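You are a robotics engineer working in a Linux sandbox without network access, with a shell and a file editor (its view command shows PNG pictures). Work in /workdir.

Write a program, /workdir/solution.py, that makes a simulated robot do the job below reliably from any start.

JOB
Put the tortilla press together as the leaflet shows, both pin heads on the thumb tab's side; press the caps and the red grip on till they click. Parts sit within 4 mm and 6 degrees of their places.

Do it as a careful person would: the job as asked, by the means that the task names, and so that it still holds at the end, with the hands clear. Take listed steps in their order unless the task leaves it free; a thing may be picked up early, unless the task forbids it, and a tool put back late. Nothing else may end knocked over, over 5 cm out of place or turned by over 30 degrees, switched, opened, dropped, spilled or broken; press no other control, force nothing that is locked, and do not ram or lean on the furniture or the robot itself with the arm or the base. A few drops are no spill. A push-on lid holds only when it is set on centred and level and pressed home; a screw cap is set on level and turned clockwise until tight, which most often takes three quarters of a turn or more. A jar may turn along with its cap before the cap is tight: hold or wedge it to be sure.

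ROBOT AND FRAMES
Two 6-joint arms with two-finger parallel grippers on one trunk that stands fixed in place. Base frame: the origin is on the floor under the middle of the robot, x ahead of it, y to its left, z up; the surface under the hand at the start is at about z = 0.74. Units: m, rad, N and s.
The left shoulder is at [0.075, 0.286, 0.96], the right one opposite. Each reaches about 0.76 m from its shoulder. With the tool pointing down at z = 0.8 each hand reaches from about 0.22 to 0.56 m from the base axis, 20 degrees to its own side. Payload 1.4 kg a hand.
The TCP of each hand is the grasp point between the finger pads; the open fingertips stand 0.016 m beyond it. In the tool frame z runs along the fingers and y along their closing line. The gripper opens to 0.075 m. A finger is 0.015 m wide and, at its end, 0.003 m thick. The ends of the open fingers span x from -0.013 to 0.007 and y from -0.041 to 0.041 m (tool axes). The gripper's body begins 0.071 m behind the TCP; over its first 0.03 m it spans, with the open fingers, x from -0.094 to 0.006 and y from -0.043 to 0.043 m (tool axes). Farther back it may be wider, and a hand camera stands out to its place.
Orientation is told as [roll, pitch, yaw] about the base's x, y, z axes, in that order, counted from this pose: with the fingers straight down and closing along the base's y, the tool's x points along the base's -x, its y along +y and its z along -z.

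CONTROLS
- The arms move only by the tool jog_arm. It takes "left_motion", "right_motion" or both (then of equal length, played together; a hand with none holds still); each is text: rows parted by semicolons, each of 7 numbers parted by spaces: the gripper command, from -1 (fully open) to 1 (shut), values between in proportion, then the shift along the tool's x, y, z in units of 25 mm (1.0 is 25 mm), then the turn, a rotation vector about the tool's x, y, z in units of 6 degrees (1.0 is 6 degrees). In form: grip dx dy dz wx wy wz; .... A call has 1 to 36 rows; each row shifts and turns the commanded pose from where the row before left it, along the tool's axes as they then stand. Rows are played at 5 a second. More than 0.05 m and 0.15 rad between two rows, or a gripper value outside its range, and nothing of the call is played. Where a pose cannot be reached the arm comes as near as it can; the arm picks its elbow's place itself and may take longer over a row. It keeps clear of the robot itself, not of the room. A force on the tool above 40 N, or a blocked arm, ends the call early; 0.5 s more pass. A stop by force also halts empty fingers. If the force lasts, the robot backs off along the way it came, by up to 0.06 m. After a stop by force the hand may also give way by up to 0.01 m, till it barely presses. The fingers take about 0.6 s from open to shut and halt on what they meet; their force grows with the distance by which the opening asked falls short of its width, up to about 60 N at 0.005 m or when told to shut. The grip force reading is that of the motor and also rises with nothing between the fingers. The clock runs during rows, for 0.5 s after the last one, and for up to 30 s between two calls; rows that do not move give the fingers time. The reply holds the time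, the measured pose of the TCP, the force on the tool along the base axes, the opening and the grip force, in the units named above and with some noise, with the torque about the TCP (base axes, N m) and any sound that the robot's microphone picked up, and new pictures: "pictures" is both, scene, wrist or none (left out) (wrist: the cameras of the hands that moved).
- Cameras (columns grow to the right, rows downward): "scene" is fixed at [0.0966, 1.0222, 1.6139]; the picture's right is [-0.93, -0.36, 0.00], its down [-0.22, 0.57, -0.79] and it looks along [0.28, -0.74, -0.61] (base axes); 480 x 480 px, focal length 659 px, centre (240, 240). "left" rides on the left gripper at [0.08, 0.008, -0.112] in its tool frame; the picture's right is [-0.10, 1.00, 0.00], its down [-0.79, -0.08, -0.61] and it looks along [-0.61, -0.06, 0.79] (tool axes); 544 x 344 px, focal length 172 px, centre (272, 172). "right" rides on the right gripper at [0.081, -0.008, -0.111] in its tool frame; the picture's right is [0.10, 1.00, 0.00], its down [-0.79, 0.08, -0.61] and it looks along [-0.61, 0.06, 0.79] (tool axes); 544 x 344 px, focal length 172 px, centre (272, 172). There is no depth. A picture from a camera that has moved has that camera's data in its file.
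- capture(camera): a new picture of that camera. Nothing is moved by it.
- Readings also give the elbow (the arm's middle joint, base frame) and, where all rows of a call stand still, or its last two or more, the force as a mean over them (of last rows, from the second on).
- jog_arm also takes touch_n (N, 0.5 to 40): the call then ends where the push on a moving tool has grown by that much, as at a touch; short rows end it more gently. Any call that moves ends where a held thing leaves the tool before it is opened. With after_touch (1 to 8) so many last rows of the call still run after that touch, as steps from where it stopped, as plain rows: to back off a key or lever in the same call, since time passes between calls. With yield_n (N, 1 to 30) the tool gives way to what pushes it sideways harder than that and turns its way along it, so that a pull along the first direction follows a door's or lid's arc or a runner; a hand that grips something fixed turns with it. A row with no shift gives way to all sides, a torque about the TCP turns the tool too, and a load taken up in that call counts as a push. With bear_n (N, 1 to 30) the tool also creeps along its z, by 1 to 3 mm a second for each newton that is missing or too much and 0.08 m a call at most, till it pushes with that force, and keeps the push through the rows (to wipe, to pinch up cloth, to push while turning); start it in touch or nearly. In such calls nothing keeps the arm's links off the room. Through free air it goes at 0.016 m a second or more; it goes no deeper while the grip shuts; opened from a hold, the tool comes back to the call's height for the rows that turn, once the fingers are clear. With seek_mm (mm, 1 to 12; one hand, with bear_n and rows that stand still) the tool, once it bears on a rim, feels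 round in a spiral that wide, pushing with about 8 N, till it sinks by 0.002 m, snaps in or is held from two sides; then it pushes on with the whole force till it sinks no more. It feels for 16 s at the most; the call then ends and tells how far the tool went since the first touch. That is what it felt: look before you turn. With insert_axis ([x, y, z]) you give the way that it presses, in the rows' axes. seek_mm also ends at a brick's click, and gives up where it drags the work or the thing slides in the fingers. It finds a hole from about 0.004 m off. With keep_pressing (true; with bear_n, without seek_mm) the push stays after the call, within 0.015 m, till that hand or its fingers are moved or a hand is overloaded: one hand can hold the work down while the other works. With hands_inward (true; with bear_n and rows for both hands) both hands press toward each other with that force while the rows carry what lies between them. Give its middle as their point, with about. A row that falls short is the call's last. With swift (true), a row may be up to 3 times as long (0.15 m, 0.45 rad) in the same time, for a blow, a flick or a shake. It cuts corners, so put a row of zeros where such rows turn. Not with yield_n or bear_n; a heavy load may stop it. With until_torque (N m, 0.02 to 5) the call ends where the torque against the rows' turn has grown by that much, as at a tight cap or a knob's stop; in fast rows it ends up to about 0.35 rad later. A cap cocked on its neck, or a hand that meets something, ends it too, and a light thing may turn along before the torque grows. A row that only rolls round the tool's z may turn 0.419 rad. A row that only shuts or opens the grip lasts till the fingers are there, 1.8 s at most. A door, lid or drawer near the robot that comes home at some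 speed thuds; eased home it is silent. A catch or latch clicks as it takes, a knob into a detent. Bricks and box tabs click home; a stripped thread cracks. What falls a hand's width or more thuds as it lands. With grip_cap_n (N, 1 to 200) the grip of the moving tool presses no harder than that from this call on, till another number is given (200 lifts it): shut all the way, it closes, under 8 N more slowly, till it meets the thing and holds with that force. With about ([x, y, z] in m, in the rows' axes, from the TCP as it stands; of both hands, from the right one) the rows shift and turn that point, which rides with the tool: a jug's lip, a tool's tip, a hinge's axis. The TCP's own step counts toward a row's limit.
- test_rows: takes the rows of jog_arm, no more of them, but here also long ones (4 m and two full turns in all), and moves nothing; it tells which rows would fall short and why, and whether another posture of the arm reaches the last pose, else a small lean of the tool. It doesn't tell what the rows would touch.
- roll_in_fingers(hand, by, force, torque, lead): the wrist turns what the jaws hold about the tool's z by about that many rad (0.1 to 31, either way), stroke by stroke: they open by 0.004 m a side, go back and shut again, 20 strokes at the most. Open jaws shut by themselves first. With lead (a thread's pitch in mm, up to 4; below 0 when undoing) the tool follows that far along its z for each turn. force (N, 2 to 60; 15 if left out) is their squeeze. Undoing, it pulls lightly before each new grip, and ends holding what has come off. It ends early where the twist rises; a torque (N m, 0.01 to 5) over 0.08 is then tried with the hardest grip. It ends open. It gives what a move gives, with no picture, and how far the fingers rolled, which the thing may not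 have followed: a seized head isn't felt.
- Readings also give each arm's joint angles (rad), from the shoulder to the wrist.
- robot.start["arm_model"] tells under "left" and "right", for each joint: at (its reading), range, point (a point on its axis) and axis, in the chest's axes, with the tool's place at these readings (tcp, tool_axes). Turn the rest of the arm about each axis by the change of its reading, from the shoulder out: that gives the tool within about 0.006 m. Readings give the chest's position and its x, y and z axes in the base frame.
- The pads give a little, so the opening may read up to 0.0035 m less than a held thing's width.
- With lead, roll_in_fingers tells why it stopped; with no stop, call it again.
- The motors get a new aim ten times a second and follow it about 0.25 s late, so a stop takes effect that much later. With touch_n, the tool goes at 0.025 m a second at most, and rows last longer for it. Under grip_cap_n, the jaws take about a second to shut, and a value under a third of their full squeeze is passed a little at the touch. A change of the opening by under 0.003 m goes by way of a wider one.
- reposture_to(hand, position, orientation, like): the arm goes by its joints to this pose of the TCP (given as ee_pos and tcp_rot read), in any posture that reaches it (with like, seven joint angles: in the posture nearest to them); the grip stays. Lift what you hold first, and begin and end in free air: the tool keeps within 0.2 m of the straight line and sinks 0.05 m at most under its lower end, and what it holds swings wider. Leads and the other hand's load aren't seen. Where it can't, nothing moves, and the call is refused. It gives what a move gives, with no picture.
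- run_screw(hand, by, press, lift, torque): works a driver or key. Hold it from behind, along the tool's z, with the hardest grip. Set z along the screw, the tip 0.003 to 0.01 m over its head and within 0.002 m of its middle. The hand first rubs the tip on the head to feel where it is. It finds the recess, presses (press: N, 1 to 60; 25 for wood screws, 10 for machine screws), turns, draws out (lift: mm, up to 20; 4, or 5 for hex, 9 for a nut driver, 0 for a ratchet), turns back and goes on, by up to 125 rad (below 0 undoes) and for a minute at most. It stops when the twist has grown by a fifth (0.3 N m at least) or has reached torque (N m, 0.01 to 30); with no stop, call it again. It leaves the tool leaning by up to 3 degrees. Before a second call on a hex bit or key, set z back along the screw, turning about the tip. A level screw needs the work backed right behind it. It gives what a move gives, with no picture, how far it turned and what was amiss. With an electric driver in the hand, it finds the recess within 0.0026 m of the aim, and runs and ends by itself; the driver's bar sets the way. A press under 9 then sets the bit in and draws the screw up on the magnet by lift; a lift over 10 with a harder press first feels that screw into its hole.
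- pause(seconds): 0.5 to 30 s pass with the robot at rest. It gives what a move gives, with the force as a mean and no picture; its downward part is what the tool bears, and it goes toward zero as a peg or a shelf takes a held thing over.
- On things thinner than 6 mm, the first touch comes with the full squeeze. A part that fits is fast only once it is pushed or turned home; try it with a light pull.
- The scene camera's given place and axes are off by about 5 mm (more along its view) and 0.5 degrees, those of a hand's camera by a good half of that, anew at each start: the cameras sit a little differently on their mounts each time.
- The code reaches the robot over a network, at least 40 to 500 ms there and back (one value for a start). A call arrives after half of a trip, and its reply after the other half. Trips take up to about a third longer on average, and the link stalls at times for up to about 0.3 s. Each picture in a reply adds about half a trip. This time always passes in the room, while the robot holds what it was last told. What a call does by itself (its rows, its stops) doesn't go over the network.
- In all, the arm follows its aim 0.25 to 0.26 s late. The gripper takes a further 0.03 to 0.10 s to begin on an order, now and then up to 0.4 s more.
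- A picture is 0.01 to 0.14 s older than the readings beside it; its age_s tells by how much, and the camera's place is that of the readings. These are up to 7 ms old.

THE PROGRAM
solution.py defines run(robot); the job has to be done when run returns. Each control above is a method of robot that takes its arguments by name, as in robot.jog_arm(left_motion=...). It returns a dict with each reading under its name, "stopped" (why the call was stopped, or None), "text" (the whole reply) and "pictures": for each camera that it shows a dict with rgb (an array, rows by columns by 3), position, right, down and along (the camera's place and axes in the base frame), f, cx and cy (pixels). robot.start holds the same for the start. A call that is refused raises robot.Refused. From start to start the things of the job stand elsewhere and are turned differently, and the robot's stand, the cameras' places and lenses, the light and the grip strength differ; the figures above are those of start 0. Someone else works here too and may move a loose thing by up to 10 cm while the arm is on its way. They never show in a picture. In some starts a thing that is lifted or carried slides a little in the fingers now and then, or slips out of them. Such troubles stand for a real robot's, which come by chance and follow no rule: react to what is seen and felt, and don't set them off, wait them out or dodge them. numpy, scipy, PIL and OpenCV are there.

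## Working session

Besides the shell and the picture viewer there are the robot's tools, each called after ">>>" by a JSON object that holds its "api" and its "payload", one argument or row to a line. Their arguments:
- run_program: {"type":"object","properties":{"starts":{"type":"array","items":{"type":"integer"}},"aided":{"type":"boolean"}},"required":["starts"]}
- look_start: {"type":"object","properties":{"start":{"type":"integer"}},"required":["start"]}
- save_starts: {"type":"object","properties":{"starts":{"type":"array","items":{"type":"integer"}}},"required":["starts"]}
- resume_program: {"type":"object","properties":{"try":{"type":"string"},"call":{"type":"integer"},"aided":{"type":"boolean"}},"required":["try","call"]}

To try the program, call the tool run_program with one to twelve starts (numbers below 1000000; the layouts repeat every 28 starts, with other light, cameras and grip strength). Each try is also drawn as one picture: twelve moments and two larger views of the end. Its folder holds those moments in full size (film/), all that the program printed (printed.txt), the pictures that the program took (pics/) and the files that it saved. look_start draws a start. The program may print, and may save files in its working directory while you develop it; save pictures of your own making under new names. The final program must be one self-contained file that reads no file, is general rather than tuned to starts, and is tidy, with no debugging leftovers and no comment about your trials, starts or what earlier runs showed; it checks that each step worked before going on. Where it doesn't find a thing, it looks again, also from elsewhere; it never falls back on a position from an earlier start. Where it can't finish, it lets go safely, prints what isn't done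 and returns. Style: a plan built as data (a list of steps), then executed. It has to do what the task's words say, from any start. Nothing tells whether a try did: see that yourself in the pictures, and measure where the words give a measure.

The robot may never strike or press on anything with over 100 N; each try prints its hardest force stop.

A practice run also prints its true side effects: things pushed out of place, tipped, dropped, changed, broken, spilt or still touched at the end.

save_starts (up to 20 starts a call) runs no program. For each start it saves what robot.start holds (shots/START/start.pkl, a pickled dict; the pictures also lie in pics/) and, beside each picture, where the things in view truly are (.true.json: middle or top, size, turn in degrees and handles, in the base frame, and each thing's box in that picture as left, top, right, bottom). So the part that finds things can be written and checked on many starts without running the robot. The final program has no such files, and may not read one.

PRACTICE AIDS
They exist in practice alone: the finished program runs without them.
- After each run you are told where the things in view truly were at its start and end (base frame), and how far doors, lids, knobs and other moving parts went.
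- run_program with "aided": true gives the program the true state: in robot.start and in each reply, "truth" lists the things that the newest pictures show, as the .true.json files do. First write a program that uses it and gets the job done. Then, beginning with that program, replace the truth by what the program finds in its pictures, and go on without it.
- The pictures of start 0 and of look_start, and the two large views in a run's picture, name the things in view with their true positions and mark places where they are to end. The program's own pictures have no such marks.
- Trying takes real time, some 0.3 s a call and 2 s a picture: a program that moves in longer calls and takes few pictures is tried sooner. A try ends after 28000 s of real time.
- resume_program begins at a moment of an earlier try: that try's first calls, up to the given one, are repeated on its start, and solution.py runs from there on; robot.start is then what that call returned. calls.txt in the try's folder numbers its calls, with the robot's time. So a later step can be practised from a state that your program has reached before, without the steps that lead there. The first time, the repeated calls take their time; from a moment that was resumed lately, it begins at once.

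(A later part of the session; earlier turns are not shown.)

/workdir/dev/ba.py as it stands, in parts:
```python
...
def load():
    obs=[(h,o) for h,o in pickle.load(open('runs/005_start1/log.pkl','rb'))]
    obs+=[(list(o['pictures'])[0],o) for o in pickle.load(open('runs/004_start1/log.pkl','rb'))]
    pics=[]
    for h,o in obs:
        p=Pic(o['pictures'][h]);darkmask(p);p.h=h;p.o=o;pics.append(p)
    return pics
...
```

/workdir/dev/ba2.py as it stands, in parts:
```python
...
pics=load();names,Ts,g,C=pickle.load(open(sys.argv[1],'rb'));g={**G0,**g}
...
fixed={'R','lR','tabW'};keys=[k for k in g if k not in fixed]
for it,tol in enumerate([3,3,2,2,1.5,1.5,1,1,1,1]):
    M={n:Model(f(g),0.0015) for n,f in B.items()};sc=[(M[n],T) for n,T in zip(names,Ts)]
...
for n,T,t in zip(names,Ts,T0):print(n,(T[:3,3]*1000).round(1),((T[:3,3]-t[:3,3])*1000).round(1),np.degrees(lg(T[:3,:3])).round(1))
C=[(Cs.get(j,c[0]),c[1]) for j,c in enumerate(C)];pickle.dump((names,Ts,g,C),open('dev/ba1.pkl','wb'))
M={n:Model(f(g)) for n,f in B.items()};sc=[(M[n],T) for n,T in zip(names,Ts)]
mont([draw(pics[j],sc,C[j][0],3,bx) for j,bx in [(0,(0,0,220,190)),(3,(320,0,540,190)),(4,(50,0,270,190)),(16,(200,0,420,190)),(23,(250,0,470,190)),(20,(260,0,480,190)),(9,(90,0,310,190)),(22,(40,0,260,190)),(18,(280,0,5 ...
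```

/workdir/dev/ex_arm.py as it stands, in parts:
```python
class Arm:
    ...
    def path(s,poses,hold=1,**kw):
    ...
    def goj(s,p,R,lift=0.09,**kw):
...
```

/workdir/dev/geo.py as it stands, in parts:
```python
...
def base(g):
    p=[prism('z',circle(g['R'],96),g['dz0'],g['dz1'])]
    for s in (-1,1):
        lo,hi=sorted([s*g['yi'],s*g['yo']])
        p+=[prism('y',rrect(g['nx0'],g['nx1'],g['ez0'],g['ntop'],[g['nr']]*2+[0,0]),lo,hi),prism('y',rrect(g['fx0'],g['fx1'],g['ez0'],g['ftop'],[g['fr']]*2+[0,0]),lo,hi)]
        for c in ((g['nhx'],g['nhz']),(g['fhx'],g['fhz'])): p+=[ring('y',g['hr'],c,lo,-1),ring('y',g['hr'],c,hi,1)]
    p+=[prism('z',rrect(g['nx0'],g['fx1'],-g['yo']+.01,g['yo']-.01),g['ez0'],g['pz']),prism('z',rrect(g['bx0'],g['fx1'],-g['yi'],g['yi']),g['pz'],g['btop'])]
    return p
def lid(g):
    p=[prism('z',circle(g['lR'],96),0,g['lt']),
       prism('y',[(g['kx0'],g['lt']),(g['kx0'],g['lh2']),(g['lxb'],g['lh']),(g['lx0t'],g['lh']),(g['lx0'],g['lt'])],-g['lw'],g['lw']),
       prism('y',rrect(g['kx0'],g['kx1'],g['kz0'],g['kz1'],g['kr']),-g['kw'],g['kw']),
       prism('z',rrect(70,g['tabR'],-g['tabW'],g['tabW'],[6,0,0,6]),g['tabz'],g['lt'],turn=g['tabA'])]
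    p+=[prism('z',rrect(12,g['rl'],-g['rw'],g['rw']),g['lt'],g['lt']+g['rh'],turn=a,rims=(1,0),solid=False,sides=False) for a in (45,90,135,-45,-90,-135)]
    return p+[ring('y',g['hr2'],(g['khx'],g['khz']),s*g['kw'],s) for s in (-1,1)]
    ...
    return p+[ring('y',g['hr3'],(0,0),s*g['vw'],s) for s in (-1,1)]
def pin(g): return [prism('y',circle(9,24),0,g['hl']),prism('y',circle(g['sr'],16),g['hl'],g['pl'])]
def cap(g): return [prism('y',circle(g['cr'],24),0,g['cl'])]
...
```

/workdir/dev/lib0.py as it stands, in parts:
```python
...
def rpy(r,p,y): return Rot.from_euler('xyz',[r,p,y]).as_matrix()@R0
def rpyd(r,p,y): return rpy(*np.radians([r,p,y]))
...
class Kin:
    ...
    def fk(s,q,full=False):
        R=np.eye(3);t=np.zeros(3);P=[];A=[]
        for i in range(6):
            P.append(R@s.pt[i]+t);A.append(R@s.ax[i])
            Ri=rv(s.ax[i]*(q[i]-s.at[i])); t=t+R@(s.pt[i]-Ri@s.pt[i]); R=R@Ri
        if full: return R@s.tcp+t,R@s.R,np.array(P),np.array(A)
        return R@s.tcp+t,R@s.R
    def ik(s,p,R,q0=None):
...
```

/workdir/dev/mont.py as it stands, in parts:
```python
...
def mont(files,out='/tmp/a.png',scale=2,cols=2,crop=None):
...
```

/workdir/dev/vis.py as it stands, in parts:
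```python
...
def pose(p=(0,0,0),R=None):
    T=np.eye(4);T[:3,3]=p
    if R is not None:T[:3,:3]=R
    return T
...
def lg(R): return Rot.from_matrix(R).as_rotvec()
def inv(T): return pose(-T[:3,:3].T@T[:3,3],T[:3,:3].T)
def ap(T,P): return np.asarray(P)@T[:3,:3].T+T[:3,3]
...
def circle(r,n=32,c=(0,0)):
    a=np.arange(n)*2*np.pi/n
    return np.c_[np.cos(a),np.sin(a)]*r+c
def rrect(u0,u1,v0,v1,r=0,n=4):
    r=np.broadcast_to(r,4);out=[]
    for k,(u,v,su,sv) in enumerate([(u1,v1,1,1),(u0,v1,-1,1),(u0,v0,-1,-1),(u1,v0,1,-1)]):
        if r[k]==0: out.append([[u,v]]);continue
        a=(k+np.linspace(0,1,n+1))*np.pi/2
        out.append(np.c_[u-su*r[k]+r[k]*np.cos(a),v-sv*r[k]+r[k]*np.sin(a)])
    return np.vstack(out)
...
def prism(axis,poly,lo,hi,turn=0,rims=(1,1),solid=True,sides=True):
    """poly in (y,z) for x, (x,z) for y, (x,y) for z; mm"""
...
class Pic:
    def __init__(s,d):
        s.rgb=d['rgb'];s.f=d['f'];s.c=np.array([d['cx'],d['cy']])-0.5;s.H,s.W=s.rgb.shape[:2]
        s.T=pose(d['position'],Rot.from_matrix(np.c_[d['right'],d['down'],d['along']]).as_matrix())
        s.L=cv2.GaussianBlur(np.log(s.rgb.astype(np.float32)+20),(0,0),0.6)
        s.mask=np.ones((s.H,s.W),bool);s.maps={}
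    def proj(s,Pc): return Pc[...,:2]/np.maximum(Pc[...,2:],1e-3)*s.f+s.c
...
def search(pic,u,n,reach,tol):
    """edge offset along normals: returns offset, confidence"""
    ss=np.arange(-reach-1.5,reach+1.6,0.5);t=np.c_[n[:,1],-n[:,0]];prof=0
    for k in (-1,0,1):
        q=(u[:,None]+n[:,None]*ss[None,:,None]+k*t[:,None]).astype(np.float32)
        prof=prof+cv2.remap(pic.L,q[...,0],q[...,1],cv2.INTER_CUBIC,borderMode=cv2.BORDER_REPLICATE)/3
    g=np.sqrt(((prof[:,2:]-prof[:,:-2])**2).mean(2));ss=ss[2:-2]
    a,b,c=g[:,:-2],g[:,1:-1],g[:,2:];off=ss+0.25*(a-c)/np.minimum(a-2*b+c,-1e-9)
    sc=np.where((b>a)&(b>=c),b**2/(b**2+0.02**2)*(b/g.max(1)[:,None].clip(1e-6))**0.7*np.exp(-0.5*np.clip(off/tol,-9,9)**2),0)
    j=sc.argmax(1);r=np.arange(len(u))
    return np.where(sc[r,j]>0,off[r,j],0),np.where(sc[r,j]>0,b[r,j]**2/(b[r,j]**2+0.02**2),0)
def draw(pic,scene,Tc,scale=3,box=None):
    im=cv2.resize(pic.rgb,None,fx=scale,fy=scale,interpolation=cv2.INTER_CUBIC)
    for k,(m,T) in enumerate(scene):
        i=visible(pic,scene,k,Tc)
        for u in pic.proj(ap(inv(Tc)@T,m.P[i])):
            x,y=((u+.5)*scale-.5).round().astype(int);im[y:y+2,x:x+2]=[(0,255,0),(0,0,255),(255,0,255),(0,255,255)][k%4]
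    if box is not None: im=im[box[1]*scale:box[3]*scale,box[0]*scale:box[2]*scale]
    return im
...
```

View /tmp/a.png

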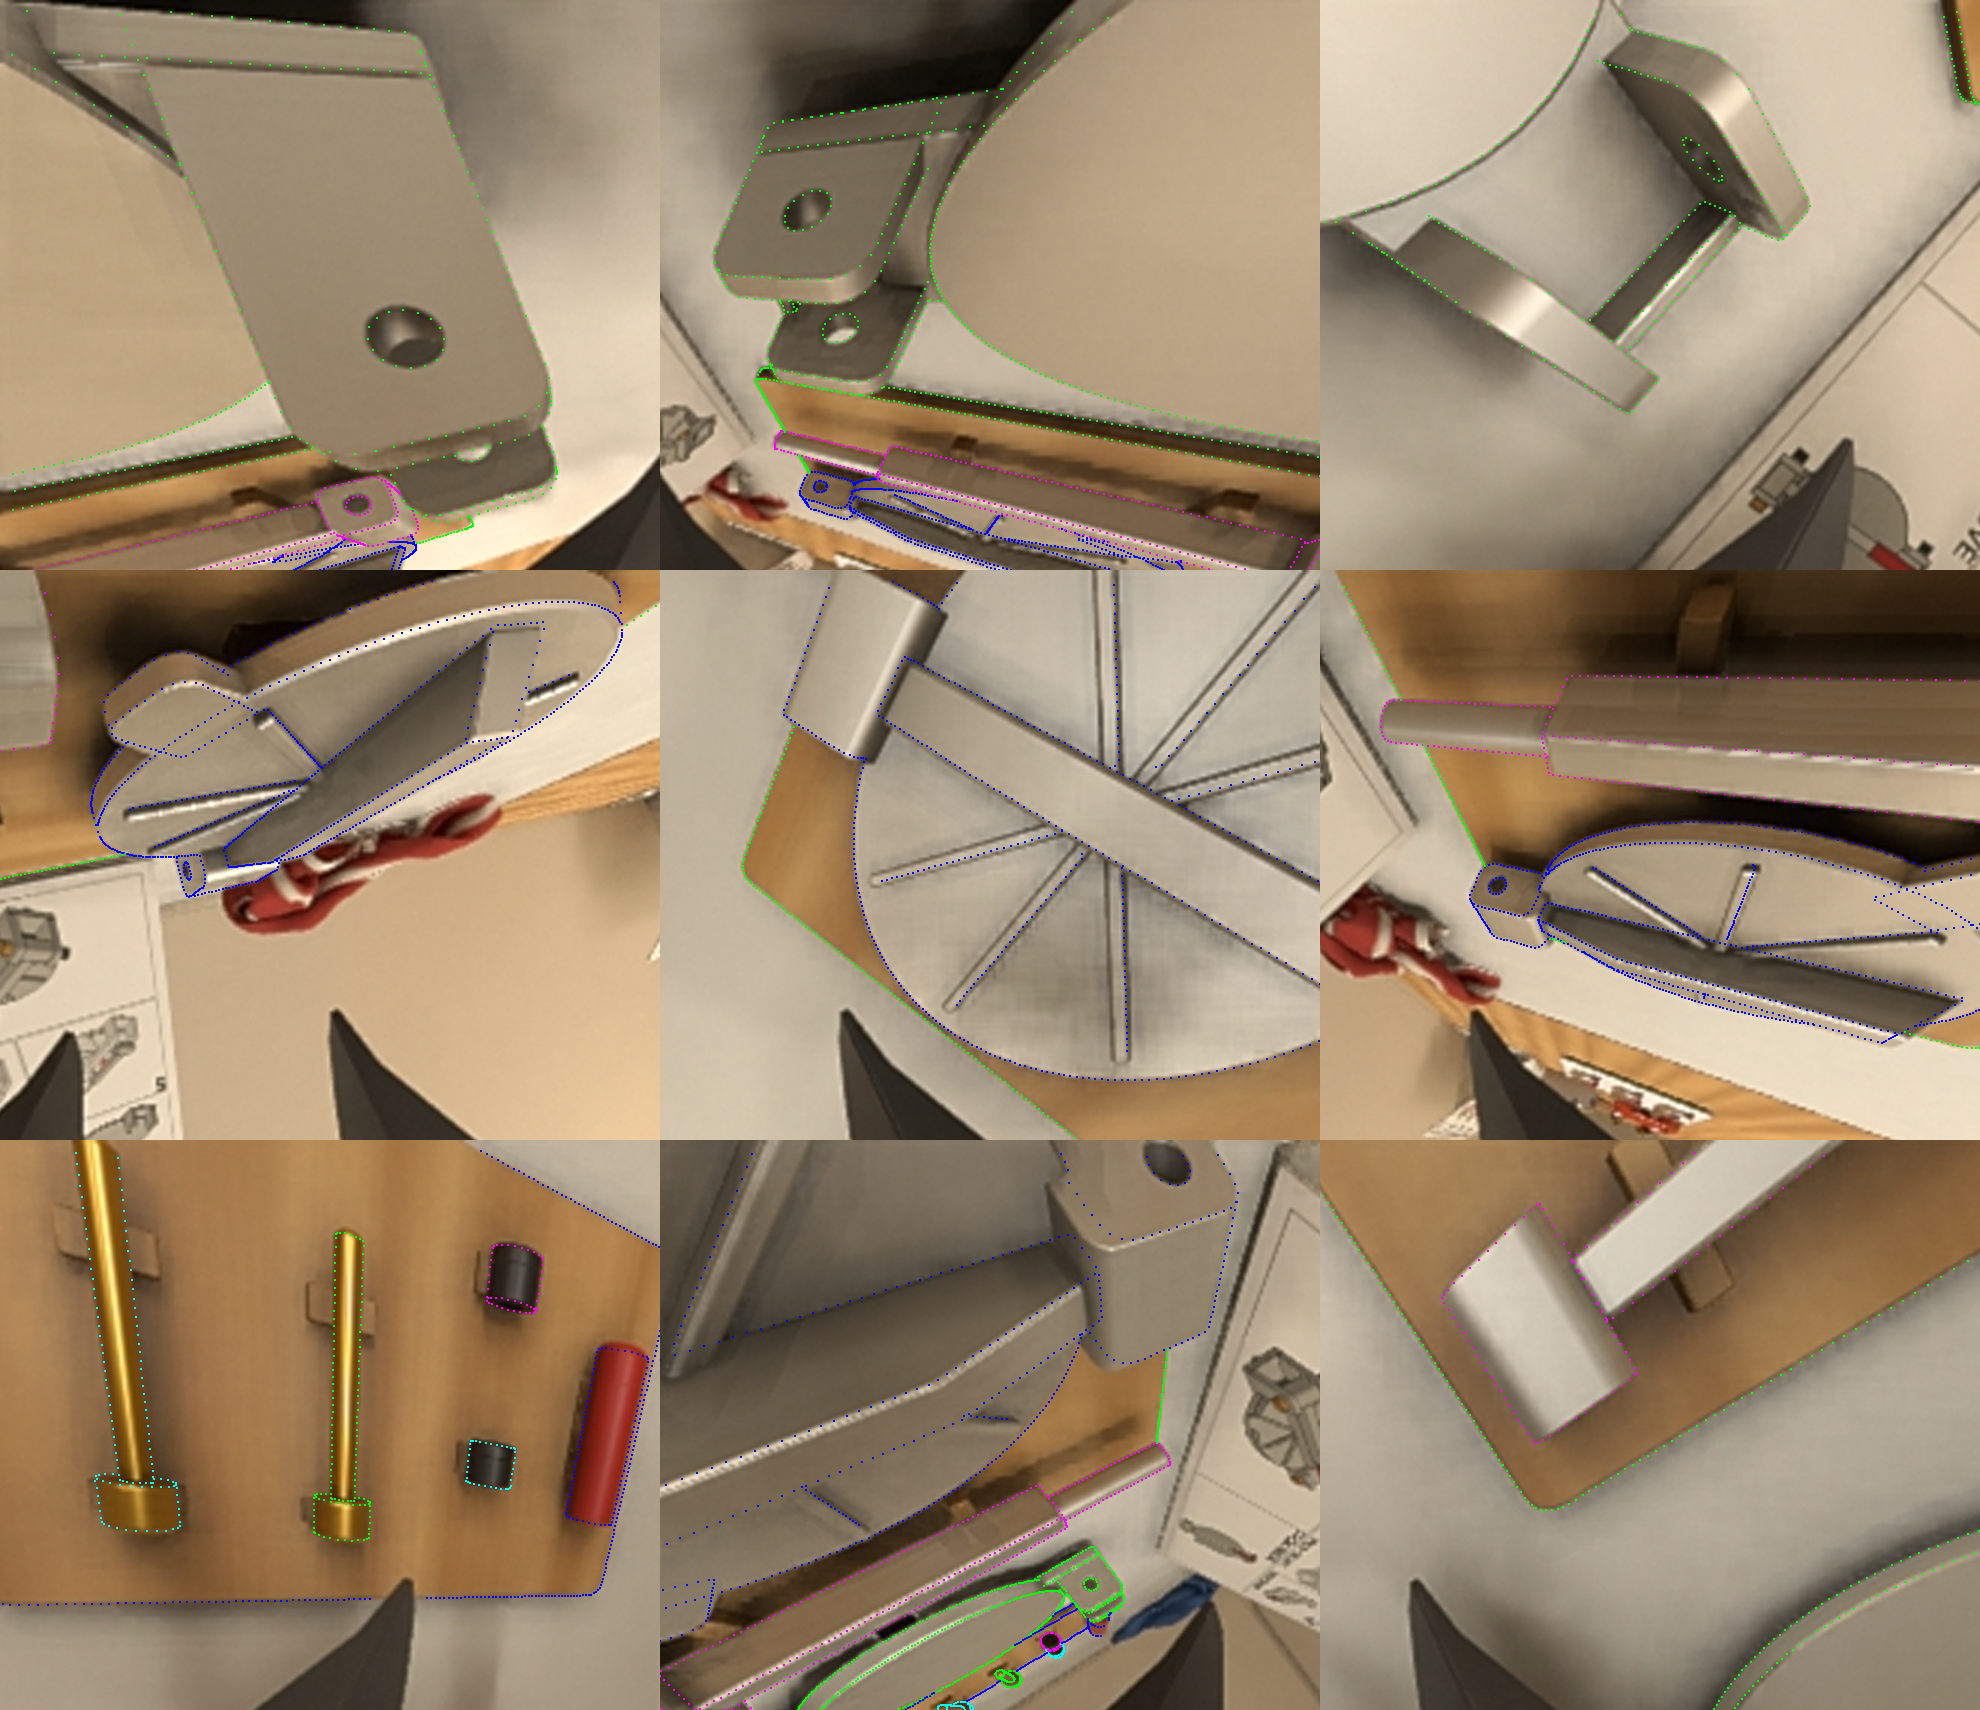

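```bash
cd /workdir; python3 - <<'EOF'
s=open('dev/vis.py').read()
s=s.replace("s.mask=np.ones","s.I=cv2.GaussianBlur(s.rgb.astype(np.float32),(0,0),0.5)\n        s.mask=np.ones")
s=s.replace("cv2.remap(pic.L,q","cv2.remap(pic.I,q")
s=s.replace("g=np.sqrt(((prof[:,2:]-prof[:,:-2])**2).mean(2));","g=np.sqrt((((prof[:,2:]-prof[:,:-2])/(prof.mean(1,keepdims=True)+20))**2).mean(2));")
open('dev/vis.py','w').write(s)
s=open('dev/geo.py').read()
s=s.replace("prism('z',rrect(12,g['rl'],-g['rw'],g['rw']),g['lt'],g['lt']+g['rh'],turn=a,rims=(1,0),solid=False,sides=False)","prism('z',rrect(12,g['rl'],-g['rw'],g['rw']),g['lt'],g['lt']+g['rh'],turn=a,sides=False)")
s=s.replace("[(g['kx0'],g['lt']),(g['kx0'],g['lh2'])","[(g['lx1'],g['lt']),(g['lx1'],g['lh2'])").replace("rw=1.3","lx1=85,rw=1.3")
s=s.replace("rrect(70,g['tabR']","rrect(79,g['tabR']")
s=s.replace("prism('y',circle(g['sr'],16),g['hl'],g['pl'])]","prism('y',circle(g['sr'],16),g['hl'],g['pl'])]")
s=s.replace("g['ez0'],g['ntop']","g['pz'],g['ntop']").replace("g['ez0'],g['ftop']","g['pz'],g['ftop']")
open('dev/geo.py','w').write(s)
import pickle,sys
names,Ts,g,C=pickle.load(open('dev/ba1.pkl','rb'))
g.update(rw=1.7,rh=1,kx0=82,lx1=84,lh2=17,lxb=42)
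pickle.dump((names,Ts,g,C),open('dev/ba1.pkl','wb'))
s=open('dev/ba2.py').read()
s=s.replace("[3,3,2,2,1.5,1.5,1,1,1,1]","[2,2,1.5,1.5,1,1,1,1]").replace("'tabW'}","'tabW','lx1'}")
s=s[:s.index("mont([draw")]+"mont([draw(pics[j],sc,C[j][0],4,bx) for j,bx in [(23,(230,0,400,120)),(22,(70,0,240,120)),(21,(50,0,220,120)),(10,(230,30,400,150))]],scale=1,cols=2)"
open('dev/ba2.py','w').write(s)
EOF
python3 dev/ba2.py dev/ba1.pkl | tail -12; cp /tmp/a.png /tmp/b.png
python3 - <<'EOF'
import sys,pickle; sys.path.insert(0,'dev')
from vis import *; from mont import mont; from lib0 import rpy
ims=[]
for h in ('left','right'):
  acc=[]
  for s in range(28):
    st=pickle.load(open(f'shots/{s}/start.pkl','rb'));p=Pic(st['pictures'][h])
    E=inv(pose(st[h+'_ee_pos'],rpy(*st[h+'_tcp_rot'])))@p.T;acc.append(np.r_[E[:3,3]*1000,np.degrees(lg(E[:3,:3])),p.f])
  print(h,np.mean(acc,0).round(2),np.std(acc,0).round(2))
  ims.append(np.dstack([pickle.load(open(f'shots/{s}/start.pkl','rb'))['pictures'][h]['rgb'][:,:,1] for s in (0,1,2)]).astype(float).__mul__(1.6).clip(0,255).astype(np.uint8))
mont(ims,scale=3,cols=2,crop=(130,130,420,344))
EOF
```

```text
7 0.17
{'R': 80.0, 'dz0': 10.1, 'dz1': 18.9, 'yi': 21.2, 'yo': 30.8, 'nx0': -113.1, 'nx1': -81.2, 'ntop': 70.6, 'nr': 6.6, 'ez0': 7.8, 'nhx': -97.1, 'nhz': 55.8, 'hr': 4.5, 'fx0': 82.0, 'fx1': 114.6, 'ftop': 44.1, 'fr': 6.5, 'fhx': 97.7, 'fhz': 29.4, 'bx0': 110.9, 'btop': 26.6, 'pz': 15.6, 'lR': 80.0, 'lt': 6.8, 'lw': 7.3, 'lx0': -74.2, 'lx0t': -63.7, 'lh': 24.1, 'lxb': 40.1, 'lh2': 14.7, 'kx0': 81.6, 'kx1': 108.9, 'kz0': -0.5, 'kz1': 20.8, 'kw': 20.5, 'kr': 5.8, 'khx': 97.1, 'khz': 9.3, 'vx0': -11.9, 'vx1': 12.0, 'vw': 20.2, 'vz': 10.9, 'vr': 5.8, 'bw': 7.5, 'bz0': -10.0, 'bz1': 5.3, 'bx1': 140.3, 'tr': 5.4, 'tz': -1.1, 'tx1': 194.5, 'sr':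 3.8, 'hl': 12.0, 'tabA': -124.9, 'tabW': 11.0, 'tabR': 99.9, 'lx1': 84.0, 'rw': 1.3, 'rh': 1.1, 'rl': 72.1, 'bt': 6.4, 'lby': 130.0, 'lbx': 115.0, 'hr2': 4.4, 'hr3': 4.2, 'tabz': 1.9, 'pl': 85.1, 'cl': 14.7, 'gl': 66.4, 'cr': 8.8, 'gr': 10.7, 'br': 1.5, 'lbt': 6.4}
press base [503.   13.  739.5] [-0.  0.  0.] [ 0. -0.  5.]
press lid [524.1 323.4 755.4] [0.2 0.1 0.3] [-0.   0.   3.5]
press lever [444.3 193.4 766. ] [0.1 0.  0.5] [-0.1  0.1  3.4]
brass pin [ 451.9 -253.2  755.1] [ 0.  -0.3  0.2] [0.2 0.  0.3]
brass pin [ 507.1 -252.9  755.2] [-0.1 -0.3  0.2] [0.1 0.  0.3]
lever grip [ 614.1 -239.3  757.5] [ 0.1 -0.4  0.1] [-0.1  0.   0.3]
pin cap [ 561.1 -169.6  755.6] [ 0.  -0.1  0.2] [-0.  -0.   0.7]
pin cap [ 561.5 -229.8  755.7] [-0.  -0.2  0.1] [0.2 0.  1. ]
lid board [530.9 283.8 740. ] [ 0.1  0.1 -0. ] [ 0.  -0.   3.6]
pin board [ 526.6 -205.3  739.5] [-0.1 -0.1  0. ] [-0.   0.   0.3]
left [  80.09    8.08 -111.21  -28.45  -31.38   91.79  171.7 ] [0.66 0.65 0.18 0.08 0.08 0.06 0.  ]
right [  80.12   -7.88 -111.46  -30.56  -27.73   81.11  171.7 ] [0.35 0.28 0.21 0.08 0.06 0.06 0.  ]
```

View /tmp/b.png

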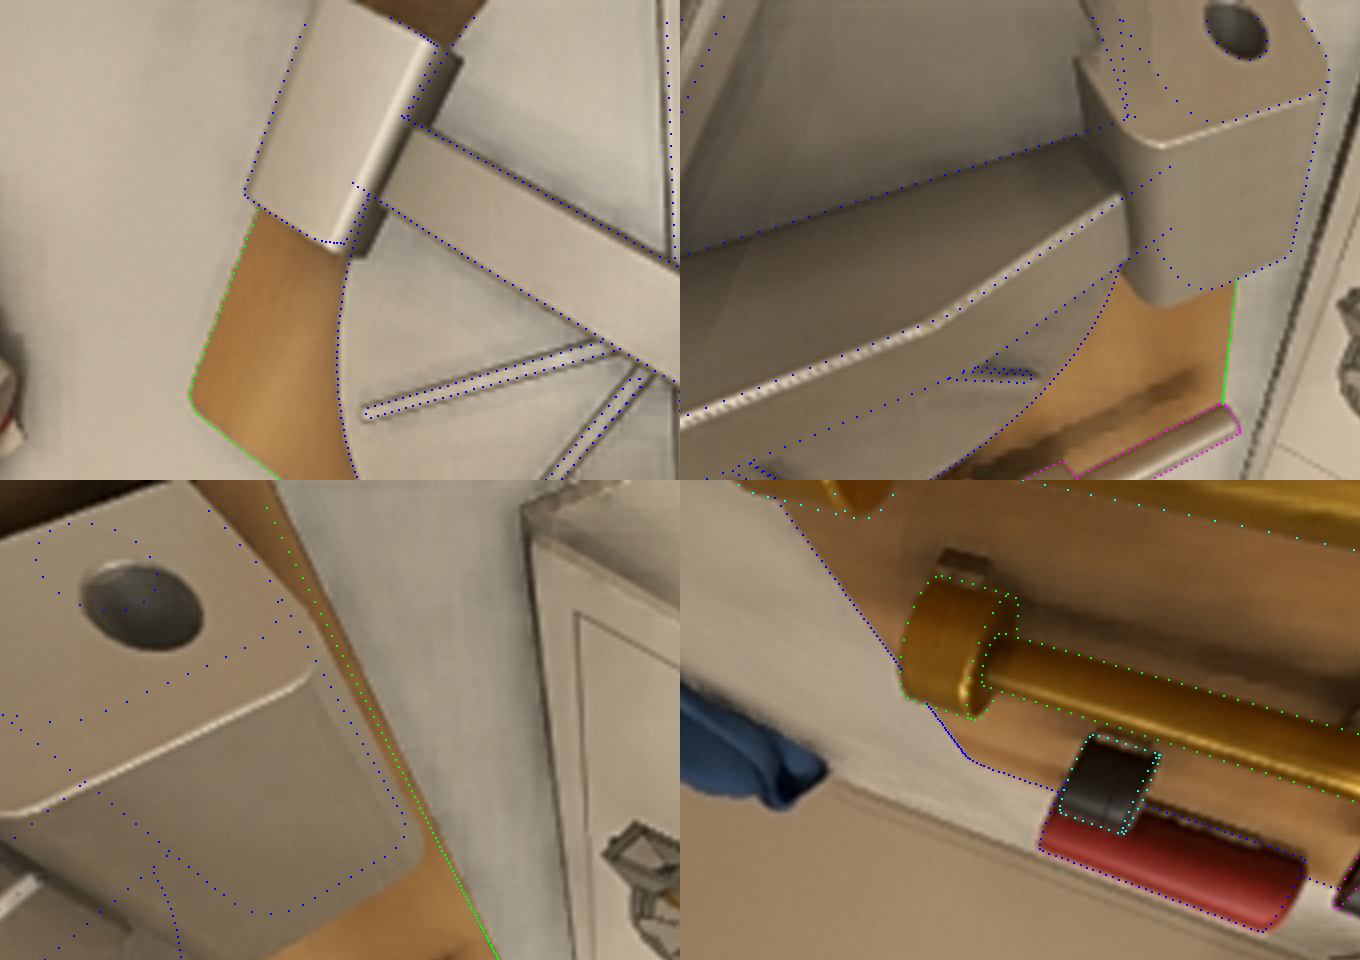

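View /tmp/a.png

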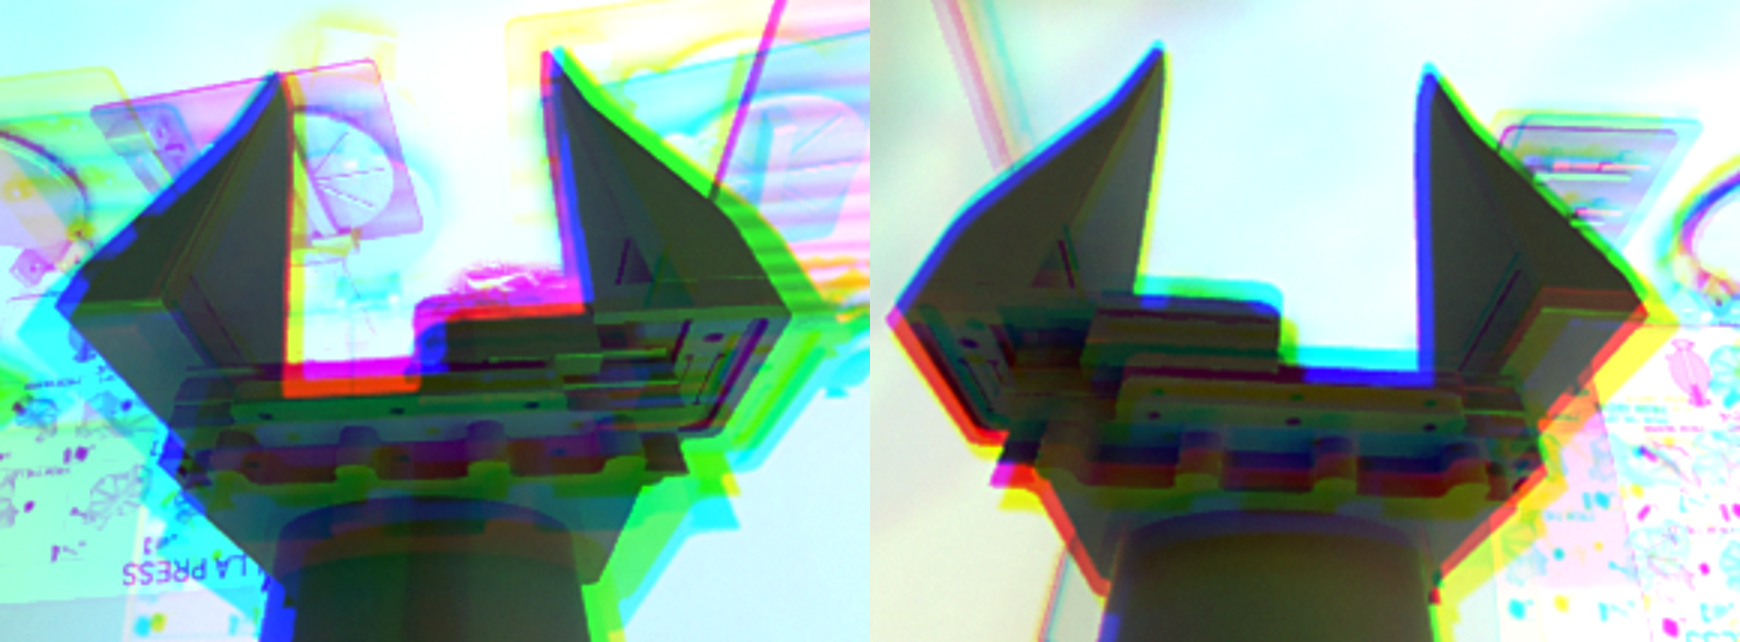

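```bash
cd /workdir; python3 - <<'EOF'
import pickle
names,Ts,g,C=pickle.load(open('dev/ba1.pkl','rb'))
g.update(kx0=76.3,lx1=77,lh2=16.5,lxb=42,rw=1.7);C[21]=(C[21][0],0)
pickle.dump((names,Ts,g,C),open('dev/ba1.pkl','wb'))
EOF
python3 dev/ba2.py dev/ba1.pkl | tail -11 | head -1
cat > dev/fing.py <<'EOF'
import sys,pickle; sys.path.insert(0,'dev')
from vis import *; from mont import mont; from lib0 import rpy
out={};ims=[]
for h in ('left','right'):
  E=[];I=[]
  for s in range(28):
    st=pickle.load(open(f'shots/{s}/start.pkl','rb'));p=Pic(st['pictures'][h])
    E.append(inv(pose(st[h+'_ee_pos'],rpy(*st[h+'_tcp_rot'])))@p.T);a=p.rgb.astype(np.float32).mean(2);I.append(a/np.percentile(a[100:150],80))
  E=np.mean(E,0);E[:3,:3]=Rot.from_matrix(E[:3,:3]).as_matrix();E[:3,3]=[.080,.008 if h=='left' else -.008,-.1113];print(h,E.round(4).tolist(),lg(E[:3,:3]).round(4))
  m=np.median(I,0);out[h]=(E,m,I)
  im=cv2.resize((np.clip(m,0,1)**0.6*255).astype(np.uint8),None,fx=5,fy=5,interpolation=cv2.INTER_CUBIC);im=np.dstack([im]*3)
  for y in (-.0375,.0375):
    for x in np.arange(-.05,.011,.01):
      for z in np.arange(-.07,.021,.01):
        u=(p.proj(ap(inv(E),[x,y,z]))+.5)*5;cv2.circle(im,tuple(u.astype(int).tolist()),2,(255,0,0) if abs(x)<1e-4 else (0,255,0) if abs(z)<1e-4 else (0,0,255),-1)
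  ims.append(im[130*5:270*5,130*5:410*5])
pickle.dump(out,open('dev/fing.pkl','wb'));mont(ims,scale=1,cols=1)
EOF
python3 dev/fing.py
```

```text
{'R': 80.0, 'dz0': 10.1, 'dz1': 18.9, 'yi': 21.2, 'yo': 30.7, 'nx0': -113.1, 'nx1': -81.2, 'ntop': 70.7, 'nr': 6.6, 'ez0': 7.9, 'nhx': -97.1, 'nhz': 55.9, 'hr': 4.5, 'fx0': 82.0, 'fx1': 114.5, 'ftop': 44.2, 'fr': 6.5, 'fhx': 97.7, 'fhz': 29.5, 'bx0': 110.8, 'btop': 26.8, 'pz': 15.8, 'lR': 80.0, 'lt': 6.7, 'lw': 7.3, 'lx0': -74.2, 'lx0t': -64.2, 'lh': 24.1, 'lxb': 41.8, 'lh2': 14.9, 'kx0': 72.4, 'kx1': 108.8, 'kz0': -0.6, 'kz1': 20.8, 'kw': 20.3, 'kr': 5.5, 'khx': 97.2, 'khz': 9.3, 'vx0': -11.9, 'vx1': 12.0, 'vw': 20.2, 'vz': 11.0, 'vr': 6.0, 'bw': 7.5, 'bz0': -10.1, 'bz1': 5.2, 'bx1': 140.2, 'tr': 5.4, 'tz': -1.2, 'tx1': 194.4, 'sr': 3.8, 'hl': 12.0, 'tabA': -124.8, 'tabW': 11.0, 'tabR': 99.8, 'lx1': 77.0, 'rw': 1.3, 'rh': 1.3, 'rl': 72.5, 'bt': 6.4, 'lby': 130.0, 'lbx': 115.0, 'hr2': 4.4, 'hr3': 4.2, 'tabz': 1.9, 'pl': 85.1, 'cl': 14.7, 'gl': 66.4, 'cr': 8.8, 'gr': 10.7, 'br': 1.5, 'lbt': 6.4}
left [[-0.0979, -0.7869, -0.6092, 0.08], [0.9952, -0.0774, -0.0599, 0.008], [-0.0, -0.6122, 0.7907, -0.1113], [0.0, 0.0, 0.0, 1.0]] [-0.4965 -0.5476  1.602 ]
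right [[0.0971, -0.787, -0.6092, 0.08], [0.9953, 0.0769, 0.0594, -0.008], [0.0001, -0.6121, 0.7908, -0.1113], [0.0, 0.0, 0.0, 1.0]] [-0.5334 -0.484   1.4157]
```

View /tmp/a.png

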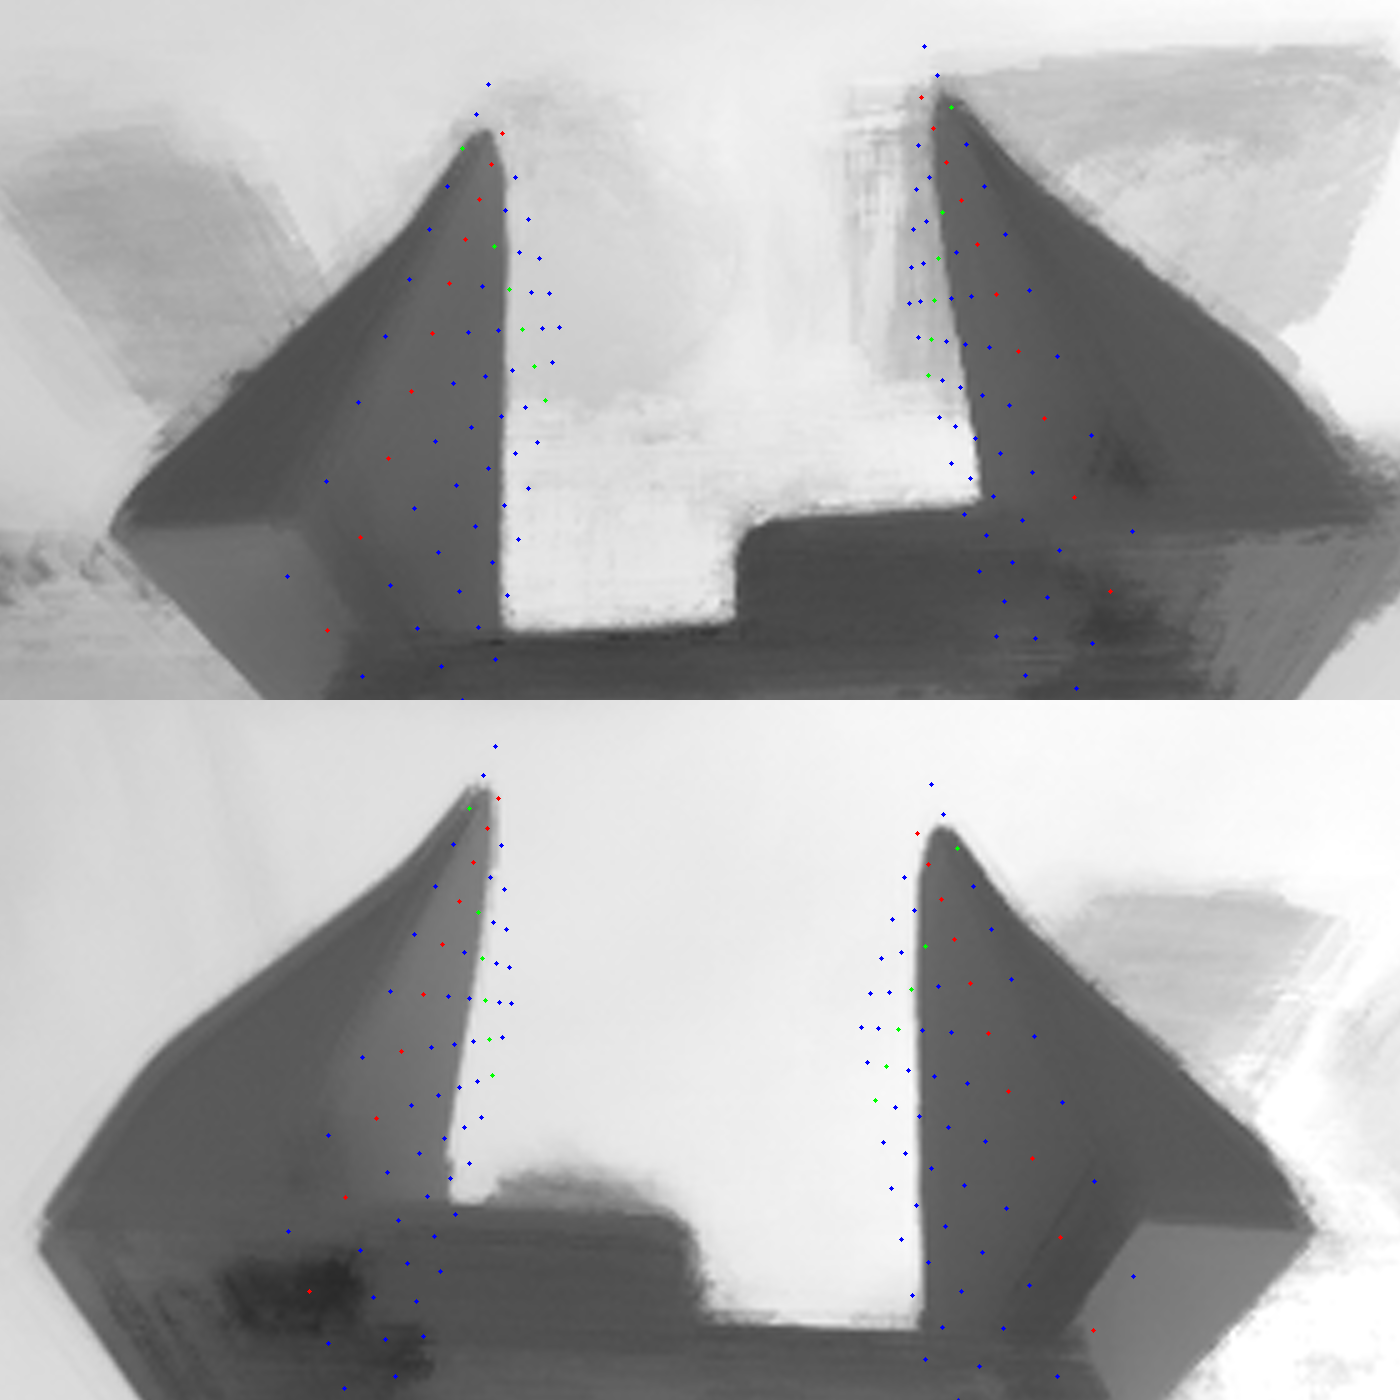

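```bash
cd /workdir; cat > dev/err.py <<'EOF'
from ba import *
from lib0 import Kin,rpy
from scipy.optimize import least_squares
pics=load();names,Ts,g,C=pickle.load(open('dev/ba1.pkl','rb'));st=pickle.load(open('shots/1/start.pkl','rb'));F=pickle.load(open('dev/fing.pkl','rb'))
np.set_printoptions(linewidth=200,suppress=True,precision=1)
for h in ('left','right'):
    K=Kin(st,h);rows=[];E0=F[h][0]
    for j,(p,c) in enumerate(zip(pics,C)):
        if p.h!=h or c[1]<0.44: continue
        q=np.array(p.o[h+'_joint angles'])[K.idx];a,R,P,A=K.fk(q,True)
        Tr=p.T@inv(E0);Tt=c[0]@inv(E0)
        e=np.r_[(Tt[:3,3]-Tr[:3,3]),lg(Tt[:3,:3]@Tr[:3,:3].T)]
        J=np.r_[np.cross(A,a-P).T,A.T]
        com=[(P[1]+P[2])/2,(P[2]+P[3])/2,P[3],P[5]+R[:,2]*0.03];m=[1.2,1.0,0.5,0.9];first=[1,2,3,5]
        tau=np.array([sum(A[i]@np.cross(cm-P[i],[0,0,-9.8*mm]) for cm,mm,f in zip(com,m,first) if f>=i) for i in range(6)])
        rows.append((j,e,J,R,tau,q));print(j,'fk-read',(a-Tr[:3,3])*1000,'dq',np.degrees(np.linalg.solve(J,e)),'tau',tau,'q',q)
    for mode in range(3):
        X=[];Y=[]
        for j,e,J,R,tau,q in rows:
            x=[J,np.r_[R,np.zeros((3,3))]*0.1]
            if mode>=1:x.append(J*tau*0.2)
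            if mode>=2:x.append(J*np.tanh(tau/0.1)*0.5)
            W=np.r_[1,1,1,.2,.2,.2];X.append(np.hstack(x)*W[:,None]);Y.append(e*W)
        X=np.vstack(X);Y=np.concatenate(Y);b=np.linalg.solve(X.T@X+np.eye(X.shape[1])*(0.002/0.03)**2,X.T@Y);r=((Y-X@b).reshape(-1,6)/W)
        print(h,mode,'rms mm',r[:,:3].std(0)*1000,'deg',np.degrees(r[:,3:].std(0)),'off',np.degrees(b[:6]),'mount',b[6:9]*100,np.degrees(b[9:]))
EOF
python3 dev/err.py
```

```text
13 fk-read [ 0.3 -0.7 -0.2] dq [ 0.8 -1.1  0.9 -2.8  1.2 -0.5] tau [0.  8.  3.9 0.2 0.3 0. ] q [ 0.7  0.6  1.9  0.6  1.1 -1.5]
14 fk-read [ 0.3 -0.8 -0. ] dq [ 0.4 -2.5  3.7 -3.3  0.3 -2.2] tau [ 0.  10.8  5.1  1.1  0.1  0. ] q [ 0.5  0.8  1.5 -0.3  1.3 -0.8]
15 fk-read [ 0.7 -0.5  0.6] dq [ 0.9 -3.9  7.7 -6.2  1.  -1.6] tau [ 0.  11.7  5.2  0.9  0.  -0. ] q [0.3 1.  1.2 0.  1.5 1.6]
16 fk-read [ 0.8 -0.6  0.1] dq [ 0.7 -2.8  4.2 -3.5  0.6 -1.2] tau [ 0.   7.6  3.7  0.8 -0.3  0. ] q [ 0.4  0.5  2.2 -0.5  2.4  0.3]
17 fk-read [ 0.3 -0.4  0.3] dq [ 1.5 -2.   3.4 -1.9  1.2  0.4] tau [ 0.   7.1  3.3  0.7 -0.4 -0. ] q [ 0.4  0.5  2.3 -0.4  2.6  1.3]
18 fk-read [-0.  -1.  -0.4] dq [ 0.9 -1.   0.7 -2.8  0.1 -0.2] tau [ 0.   8.6  3.5 -0.5 -0.1 -0. ] q [ 0.6  0.7  1.6  1.2  1.7 -1.5]
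19 fk-read [ 0.7 -0.2  0.1] dq [ 0.6 -4.3  7.1 -4.7  0.4 -1.6] tau [ 0.  12.4  5.3  0.8 -0.2  0. ] q [ 0.4  1.2  0.9  0.3  2.1 -0.9]
20 fk-read [ 0.3  0.2 -0.3] dq [ 1.4 -2.6  4.8 -3.   0.8  0.1] tau [ 0.  10.4  4.8  0.5 -0.4 -0. ] q [0.4 0.8 1.4 0.4 2.5 1.6]
22 fk-read [ 0.3 -1.3 -0.2] dq [-0.7 -2.4  3.  -2.6 -0.5 -2.5] tau [0.  9.5 4.4 0.8 0.3 0. ] q [-0.2  0.7  1.8 -0.3  0.7 -1. ]
23 fk-read [ 0.1 -0.9 -0.1] dq [ 0.3 -3.6  5.1 -4.1 -0.1 -1.4] tau [ 0.   8.2  4.5  0.8  0.  -0. ] q [-0.3  0.5  2.   0.   1.6  1.9]
24 fk-read [ 0.7 -0.5  0.1] dq [-0.1 -2.9  4.  -2.5 -0.4 -1.5] tau [ 0.  11.7  5.2  0.9 -0.2  0. ] q [ 0.2  1.   1.2  0.1  2.  -1.1]
26 fk-read [ 0.  -0.6  0.6] dq [ 0.4 -5.   7.3 -5.   0.4 -1.3] tau [ 0.   9.5  5.   0.4 -0.1  0. ] q [0.3 0.6 1.  1.2 1.7 0.3]
27 fk-read [ 0.5 -0.6 -0.1] dq [ 0.4 -5.1  7.4 -5.1  0.4 -1.3] tau [ 0.   9.5  5.   0.4 -0.1  0. ] q [0.3 0.6 1.  1.2 1.7 0.3]
30 fk-read [ 0.2 -0.3 -0.8] dq [-0.2 -3.9  6.9 -4.9  0.  -1.8] tau [ 0.  10.6  5.5  0.9 -0.1  0. ] q [0.2 0.7 1.3 0.3 1.7 0.1]
31 fk-read [ 0.6 -0.9  0.2] dq [-0.6 -4.4  6.2 -4.7  0.1 -1.9] tau [0.  9.7 5.1 0.5 0.  0. ] q [-0.1  0.6  1.3  0.8  1.5 -0.1]
32 fk-read [ 0.3  0.  -0.2] dq [-0.8 -4.2  6.5 -5.1 -0.4 -2.3] tau [ 0.  10.4  4.8  0.1  0.   0. ] q [-0.3  0.8  1.2  1.1  1.5 -0.3]
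33 fk-read [-0.3 -0.6 -0.6] dq [-0.2 -4.2  6.2 -4.9 -0.2 -2.1] tau [ 0.  10.1  4.6  0.1  0.   0. ] q [-0.   0.8  1.3  1.   1.6 -0. ]
34 fk-read [ 0.2 -1.2  0.3] dq [-0.1 -2.9  3.6 -3.8  0.5 -1.3] tau [ 0.   9.4  4.6  0.   0.1 -0. ] q [ 0.2  0.7  1.4  1.1  1.4 -0.8]
35 fk-read [ 0.5 -0.6 -0.1] dq [-1.7 -3.2  3.1 -3.2 -0.5 -3.4] tau [ 0.   7.7  4.6 -0.1 -0.  -0. ] q [-0.6  0.4  1.3  1.5  1.6 -0.6]
left 0 rms mm [1.9 3.2 2. ] deg [0.3 0.5 0.2] off [ 0.4 -1.8  3.1 -3.5  0.2 -1.4] mount [ 3.2  4.7 -5.6] []
left 1 rms mm [1.4 3.1 1.4] deg [0.3 0.4 0.2] off [ 0.5 -3.   2.1 -3.7  0.2 -1.4] mount [ 3.2  5.  -4.4] [ 0.   0.4  1.5  1.3  0.7 -0. ]
left 2 rms mm [1.4 3.1 1.4] deg [0.3 0.4 0.2] off [ 0.5 -2.6  1.8 -3.7  0.2 -1.4] mount [ 3.1  5.  -4.1] [ 0.   0.5  1.3  1.   0.2 -0.   0.  -1.3  0.9  0.2  0.3 -0. ]
0 fk-read [0.2 0.2 0. ] dq [-1.2  2.1 -3.2  4.7  1.6 -0.1] tau [ 0.  10.3  4.1 -0.3  0.4  0. ] q [ 0.6  0.9  1.2  1.3  0.6 -1.5]
1 fk-read [ 0.2  0.2 -0.2] dq [-1.1  0.9 -0.2  0.5 -0.5 -0.2] tau [ 0.   8.5  4.6  0.6 -0.4  0. ] q [0.8 0.5 1.8 0.2 2.4 0.7]
2 fk-read [ 0.1  0.3 -0.4] dq [-1.7  0.7 -0.8  2.5  0.4  0.3] tau [ 0.  10.2  4.1 -0.3 -0.1 -0. ] q [ 1.   0.9  1.3  1.2  1.7 -1.4]
3 fk-read [0.4 0.4 0.3] dq [-0.5  1.9 -2.8  4.2 -0.7  0.9] tau [ 0.  11.5  5.3  1.1  0.1  0. ] q [ 0.4  0.9  1.3 -0.2  1.4 -0.5]
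4 fk-read [-0.1  0.5 -0.8] dq [ -0.3   5.5 -10.2   8.   -0.7   0.9] tau [ 0.  13.2  5.6  0.9  0.2  0. ] q [0.3 1.4 0.5 0.3 1.  1. ]
6 fk-read [ 0.   0.4 -0.4] dq [-0.4  4.2 -7.7  6.9  0.6  0.3] tau [ 0.  11.5  4.5 -0.1  0.5  0. ] q [ 0.1  1.1  0.9  1.2  0.6 -1.6]
7 fk-read [ 0.2  0.7 -0.5] dq [-0.1  2.6 -4.8  5.6 -0.3  1.1] tau [ 0.  11.8  5.2  0.9  0.2  0. ] q [ 0.1  1.   1.2  0.   1.1 -0.6]
8 fk-read [-0.1 -0.1 -0.4] dq [-0.6  1.9 -2.8  2.6 -0.9  0.5] tau [ 0.  11.3  5.   0.6 -0.3  0. ] q [0.3 1.  1.2 0.4 2.3 0.2]
9 fk-read [-0.2  0.6 -1.3] dq [ 0.1  1.9 -3.4  4.2 -0.2  1.3] tau [ 0.   8.4  4.4  0.6  0.1 -0. ] q [-0.1  0.5  1.9  0.1  1.3  1.4]
10 fk-read [-0.3  0.1 -0.5] dq [-1.1  1.2 -1.2  1.3 -1.2  0.5] tau [ 0.   7.8  3.4  0.9 -0.2  0. ] q [ 0.4  0.6  2.2 -0.7  2.5  0.1]
11 fk-read [-0.1  0.4 -0.4] dq [-0.2  1.8 -2.6  3.1 -0.4  0.9] tau [ 0.  10.3  4.8  0.9 -0.2  0. ] q [ 0.3  0.8  1.6 -0.1  2.   1.1]
12 fk-read [ 0.2 -0.  -0.4] dq [-0.1  2.9 -5.   4.8 -0.3  1.2] tau [ 0.  11.9  5.2  0.9 -0.1  0. ] q [0.2 1.1 1.2 0.  2.  0.9]
36 fk-read [ 0.1  0.  -0.5] dq [-0.5  1.8 -2.8  3.5  0.   1. ] tau [ 0.   8.7  4.7  0.2 -0.   0. ] q [0.2 0.5 1.6 0.8 1.6 0.2]
37 fk-read [ 0.4 -0.3 -0.6] dq [-0.5  2.4 -4.   4.2 -0.1  1.1] tau [ 0.  10.9  4.9  0.4 -0.   0. ] q [0.2 0.9 1.2 0.7 1.6 0.2]
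38 fk-read [ 0.2  0.9 -0.8] dq [-0.8  2.8 -4.8  4.6  0.3  0.7] tau [ 0.  10.7  4.6  0.   0.   0. ] q [ 0.3  0.9  1.2  1.1  1.6 -1.1]
39 fk-read [ 0.1  0.4 -0.7] dq [-0.7  2.5 -4.3  4.3  0.5  0.4] tau [ 0.  11.1  4.7  0.   0.   0. ] q [ 0.6  1.   0.8  1.3  1.6 -0.8]
right 0 rms mm [2.3 3.7 1.3] deg [0.4 0.4 0.3] off [-0.4  1.7 -2.9  3.6  0.   1.1] mount [ 3.  -0.6  1.2] []
right 1 rms mm [2.3 3.6 1.4] deg [0.4 0.4 0.3] off [-0.4  0.7 -1.8  3.6  0.   1.1] mount [ 3.1 -0.5  1.7] [ 0.   0.4 -1.2  1.4  1.7  0. ]
right 2 rms mm [2.4 3.6 1.3] deg [0.4 0.4 0.3] off [-0.4  0.7 -1.7  3.6  0.   1.1] mount [ 3.2 -0.8  1.7] [ 0.   0.3 -0.8  2.5  1.5 -0.   0.   0.4 -0.8 -0.6  0.1 -0. ]
```

```bash
cd /workdir; cat > dev/ex3.py <<'EOF'
def run(robot):
    a=Arm(robot,'right');K=Kin(robot.start,'right');log=[]
    a.goj([0.55,-0.08,0.86],rpyd(0,-25,70),hold=3)
    q,_=K.ik(a.cp,a.cR)
    def step(q,hold=1):
        o=a.path([K.fk(q)],hold=hold);log.append((q.copy(),K.ik(a.p,a.R,q)[0],o))
    step(q)
    for sg in [1]*10+[-1]*16+[1]*8:
        q=q+sg*0.003*np.array([1,1,1,2,2,2]);step(q)
    for i in range(3): step(q,5)
    pickle.dump(log,open('log.pkl','wb'))
EOF
cat dev/lib0.py dev/ex_arm.py dev/ex3.py | sed "s/^        print(s.h,'t'.*//" > solution.py
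```

```text
(no output)
```

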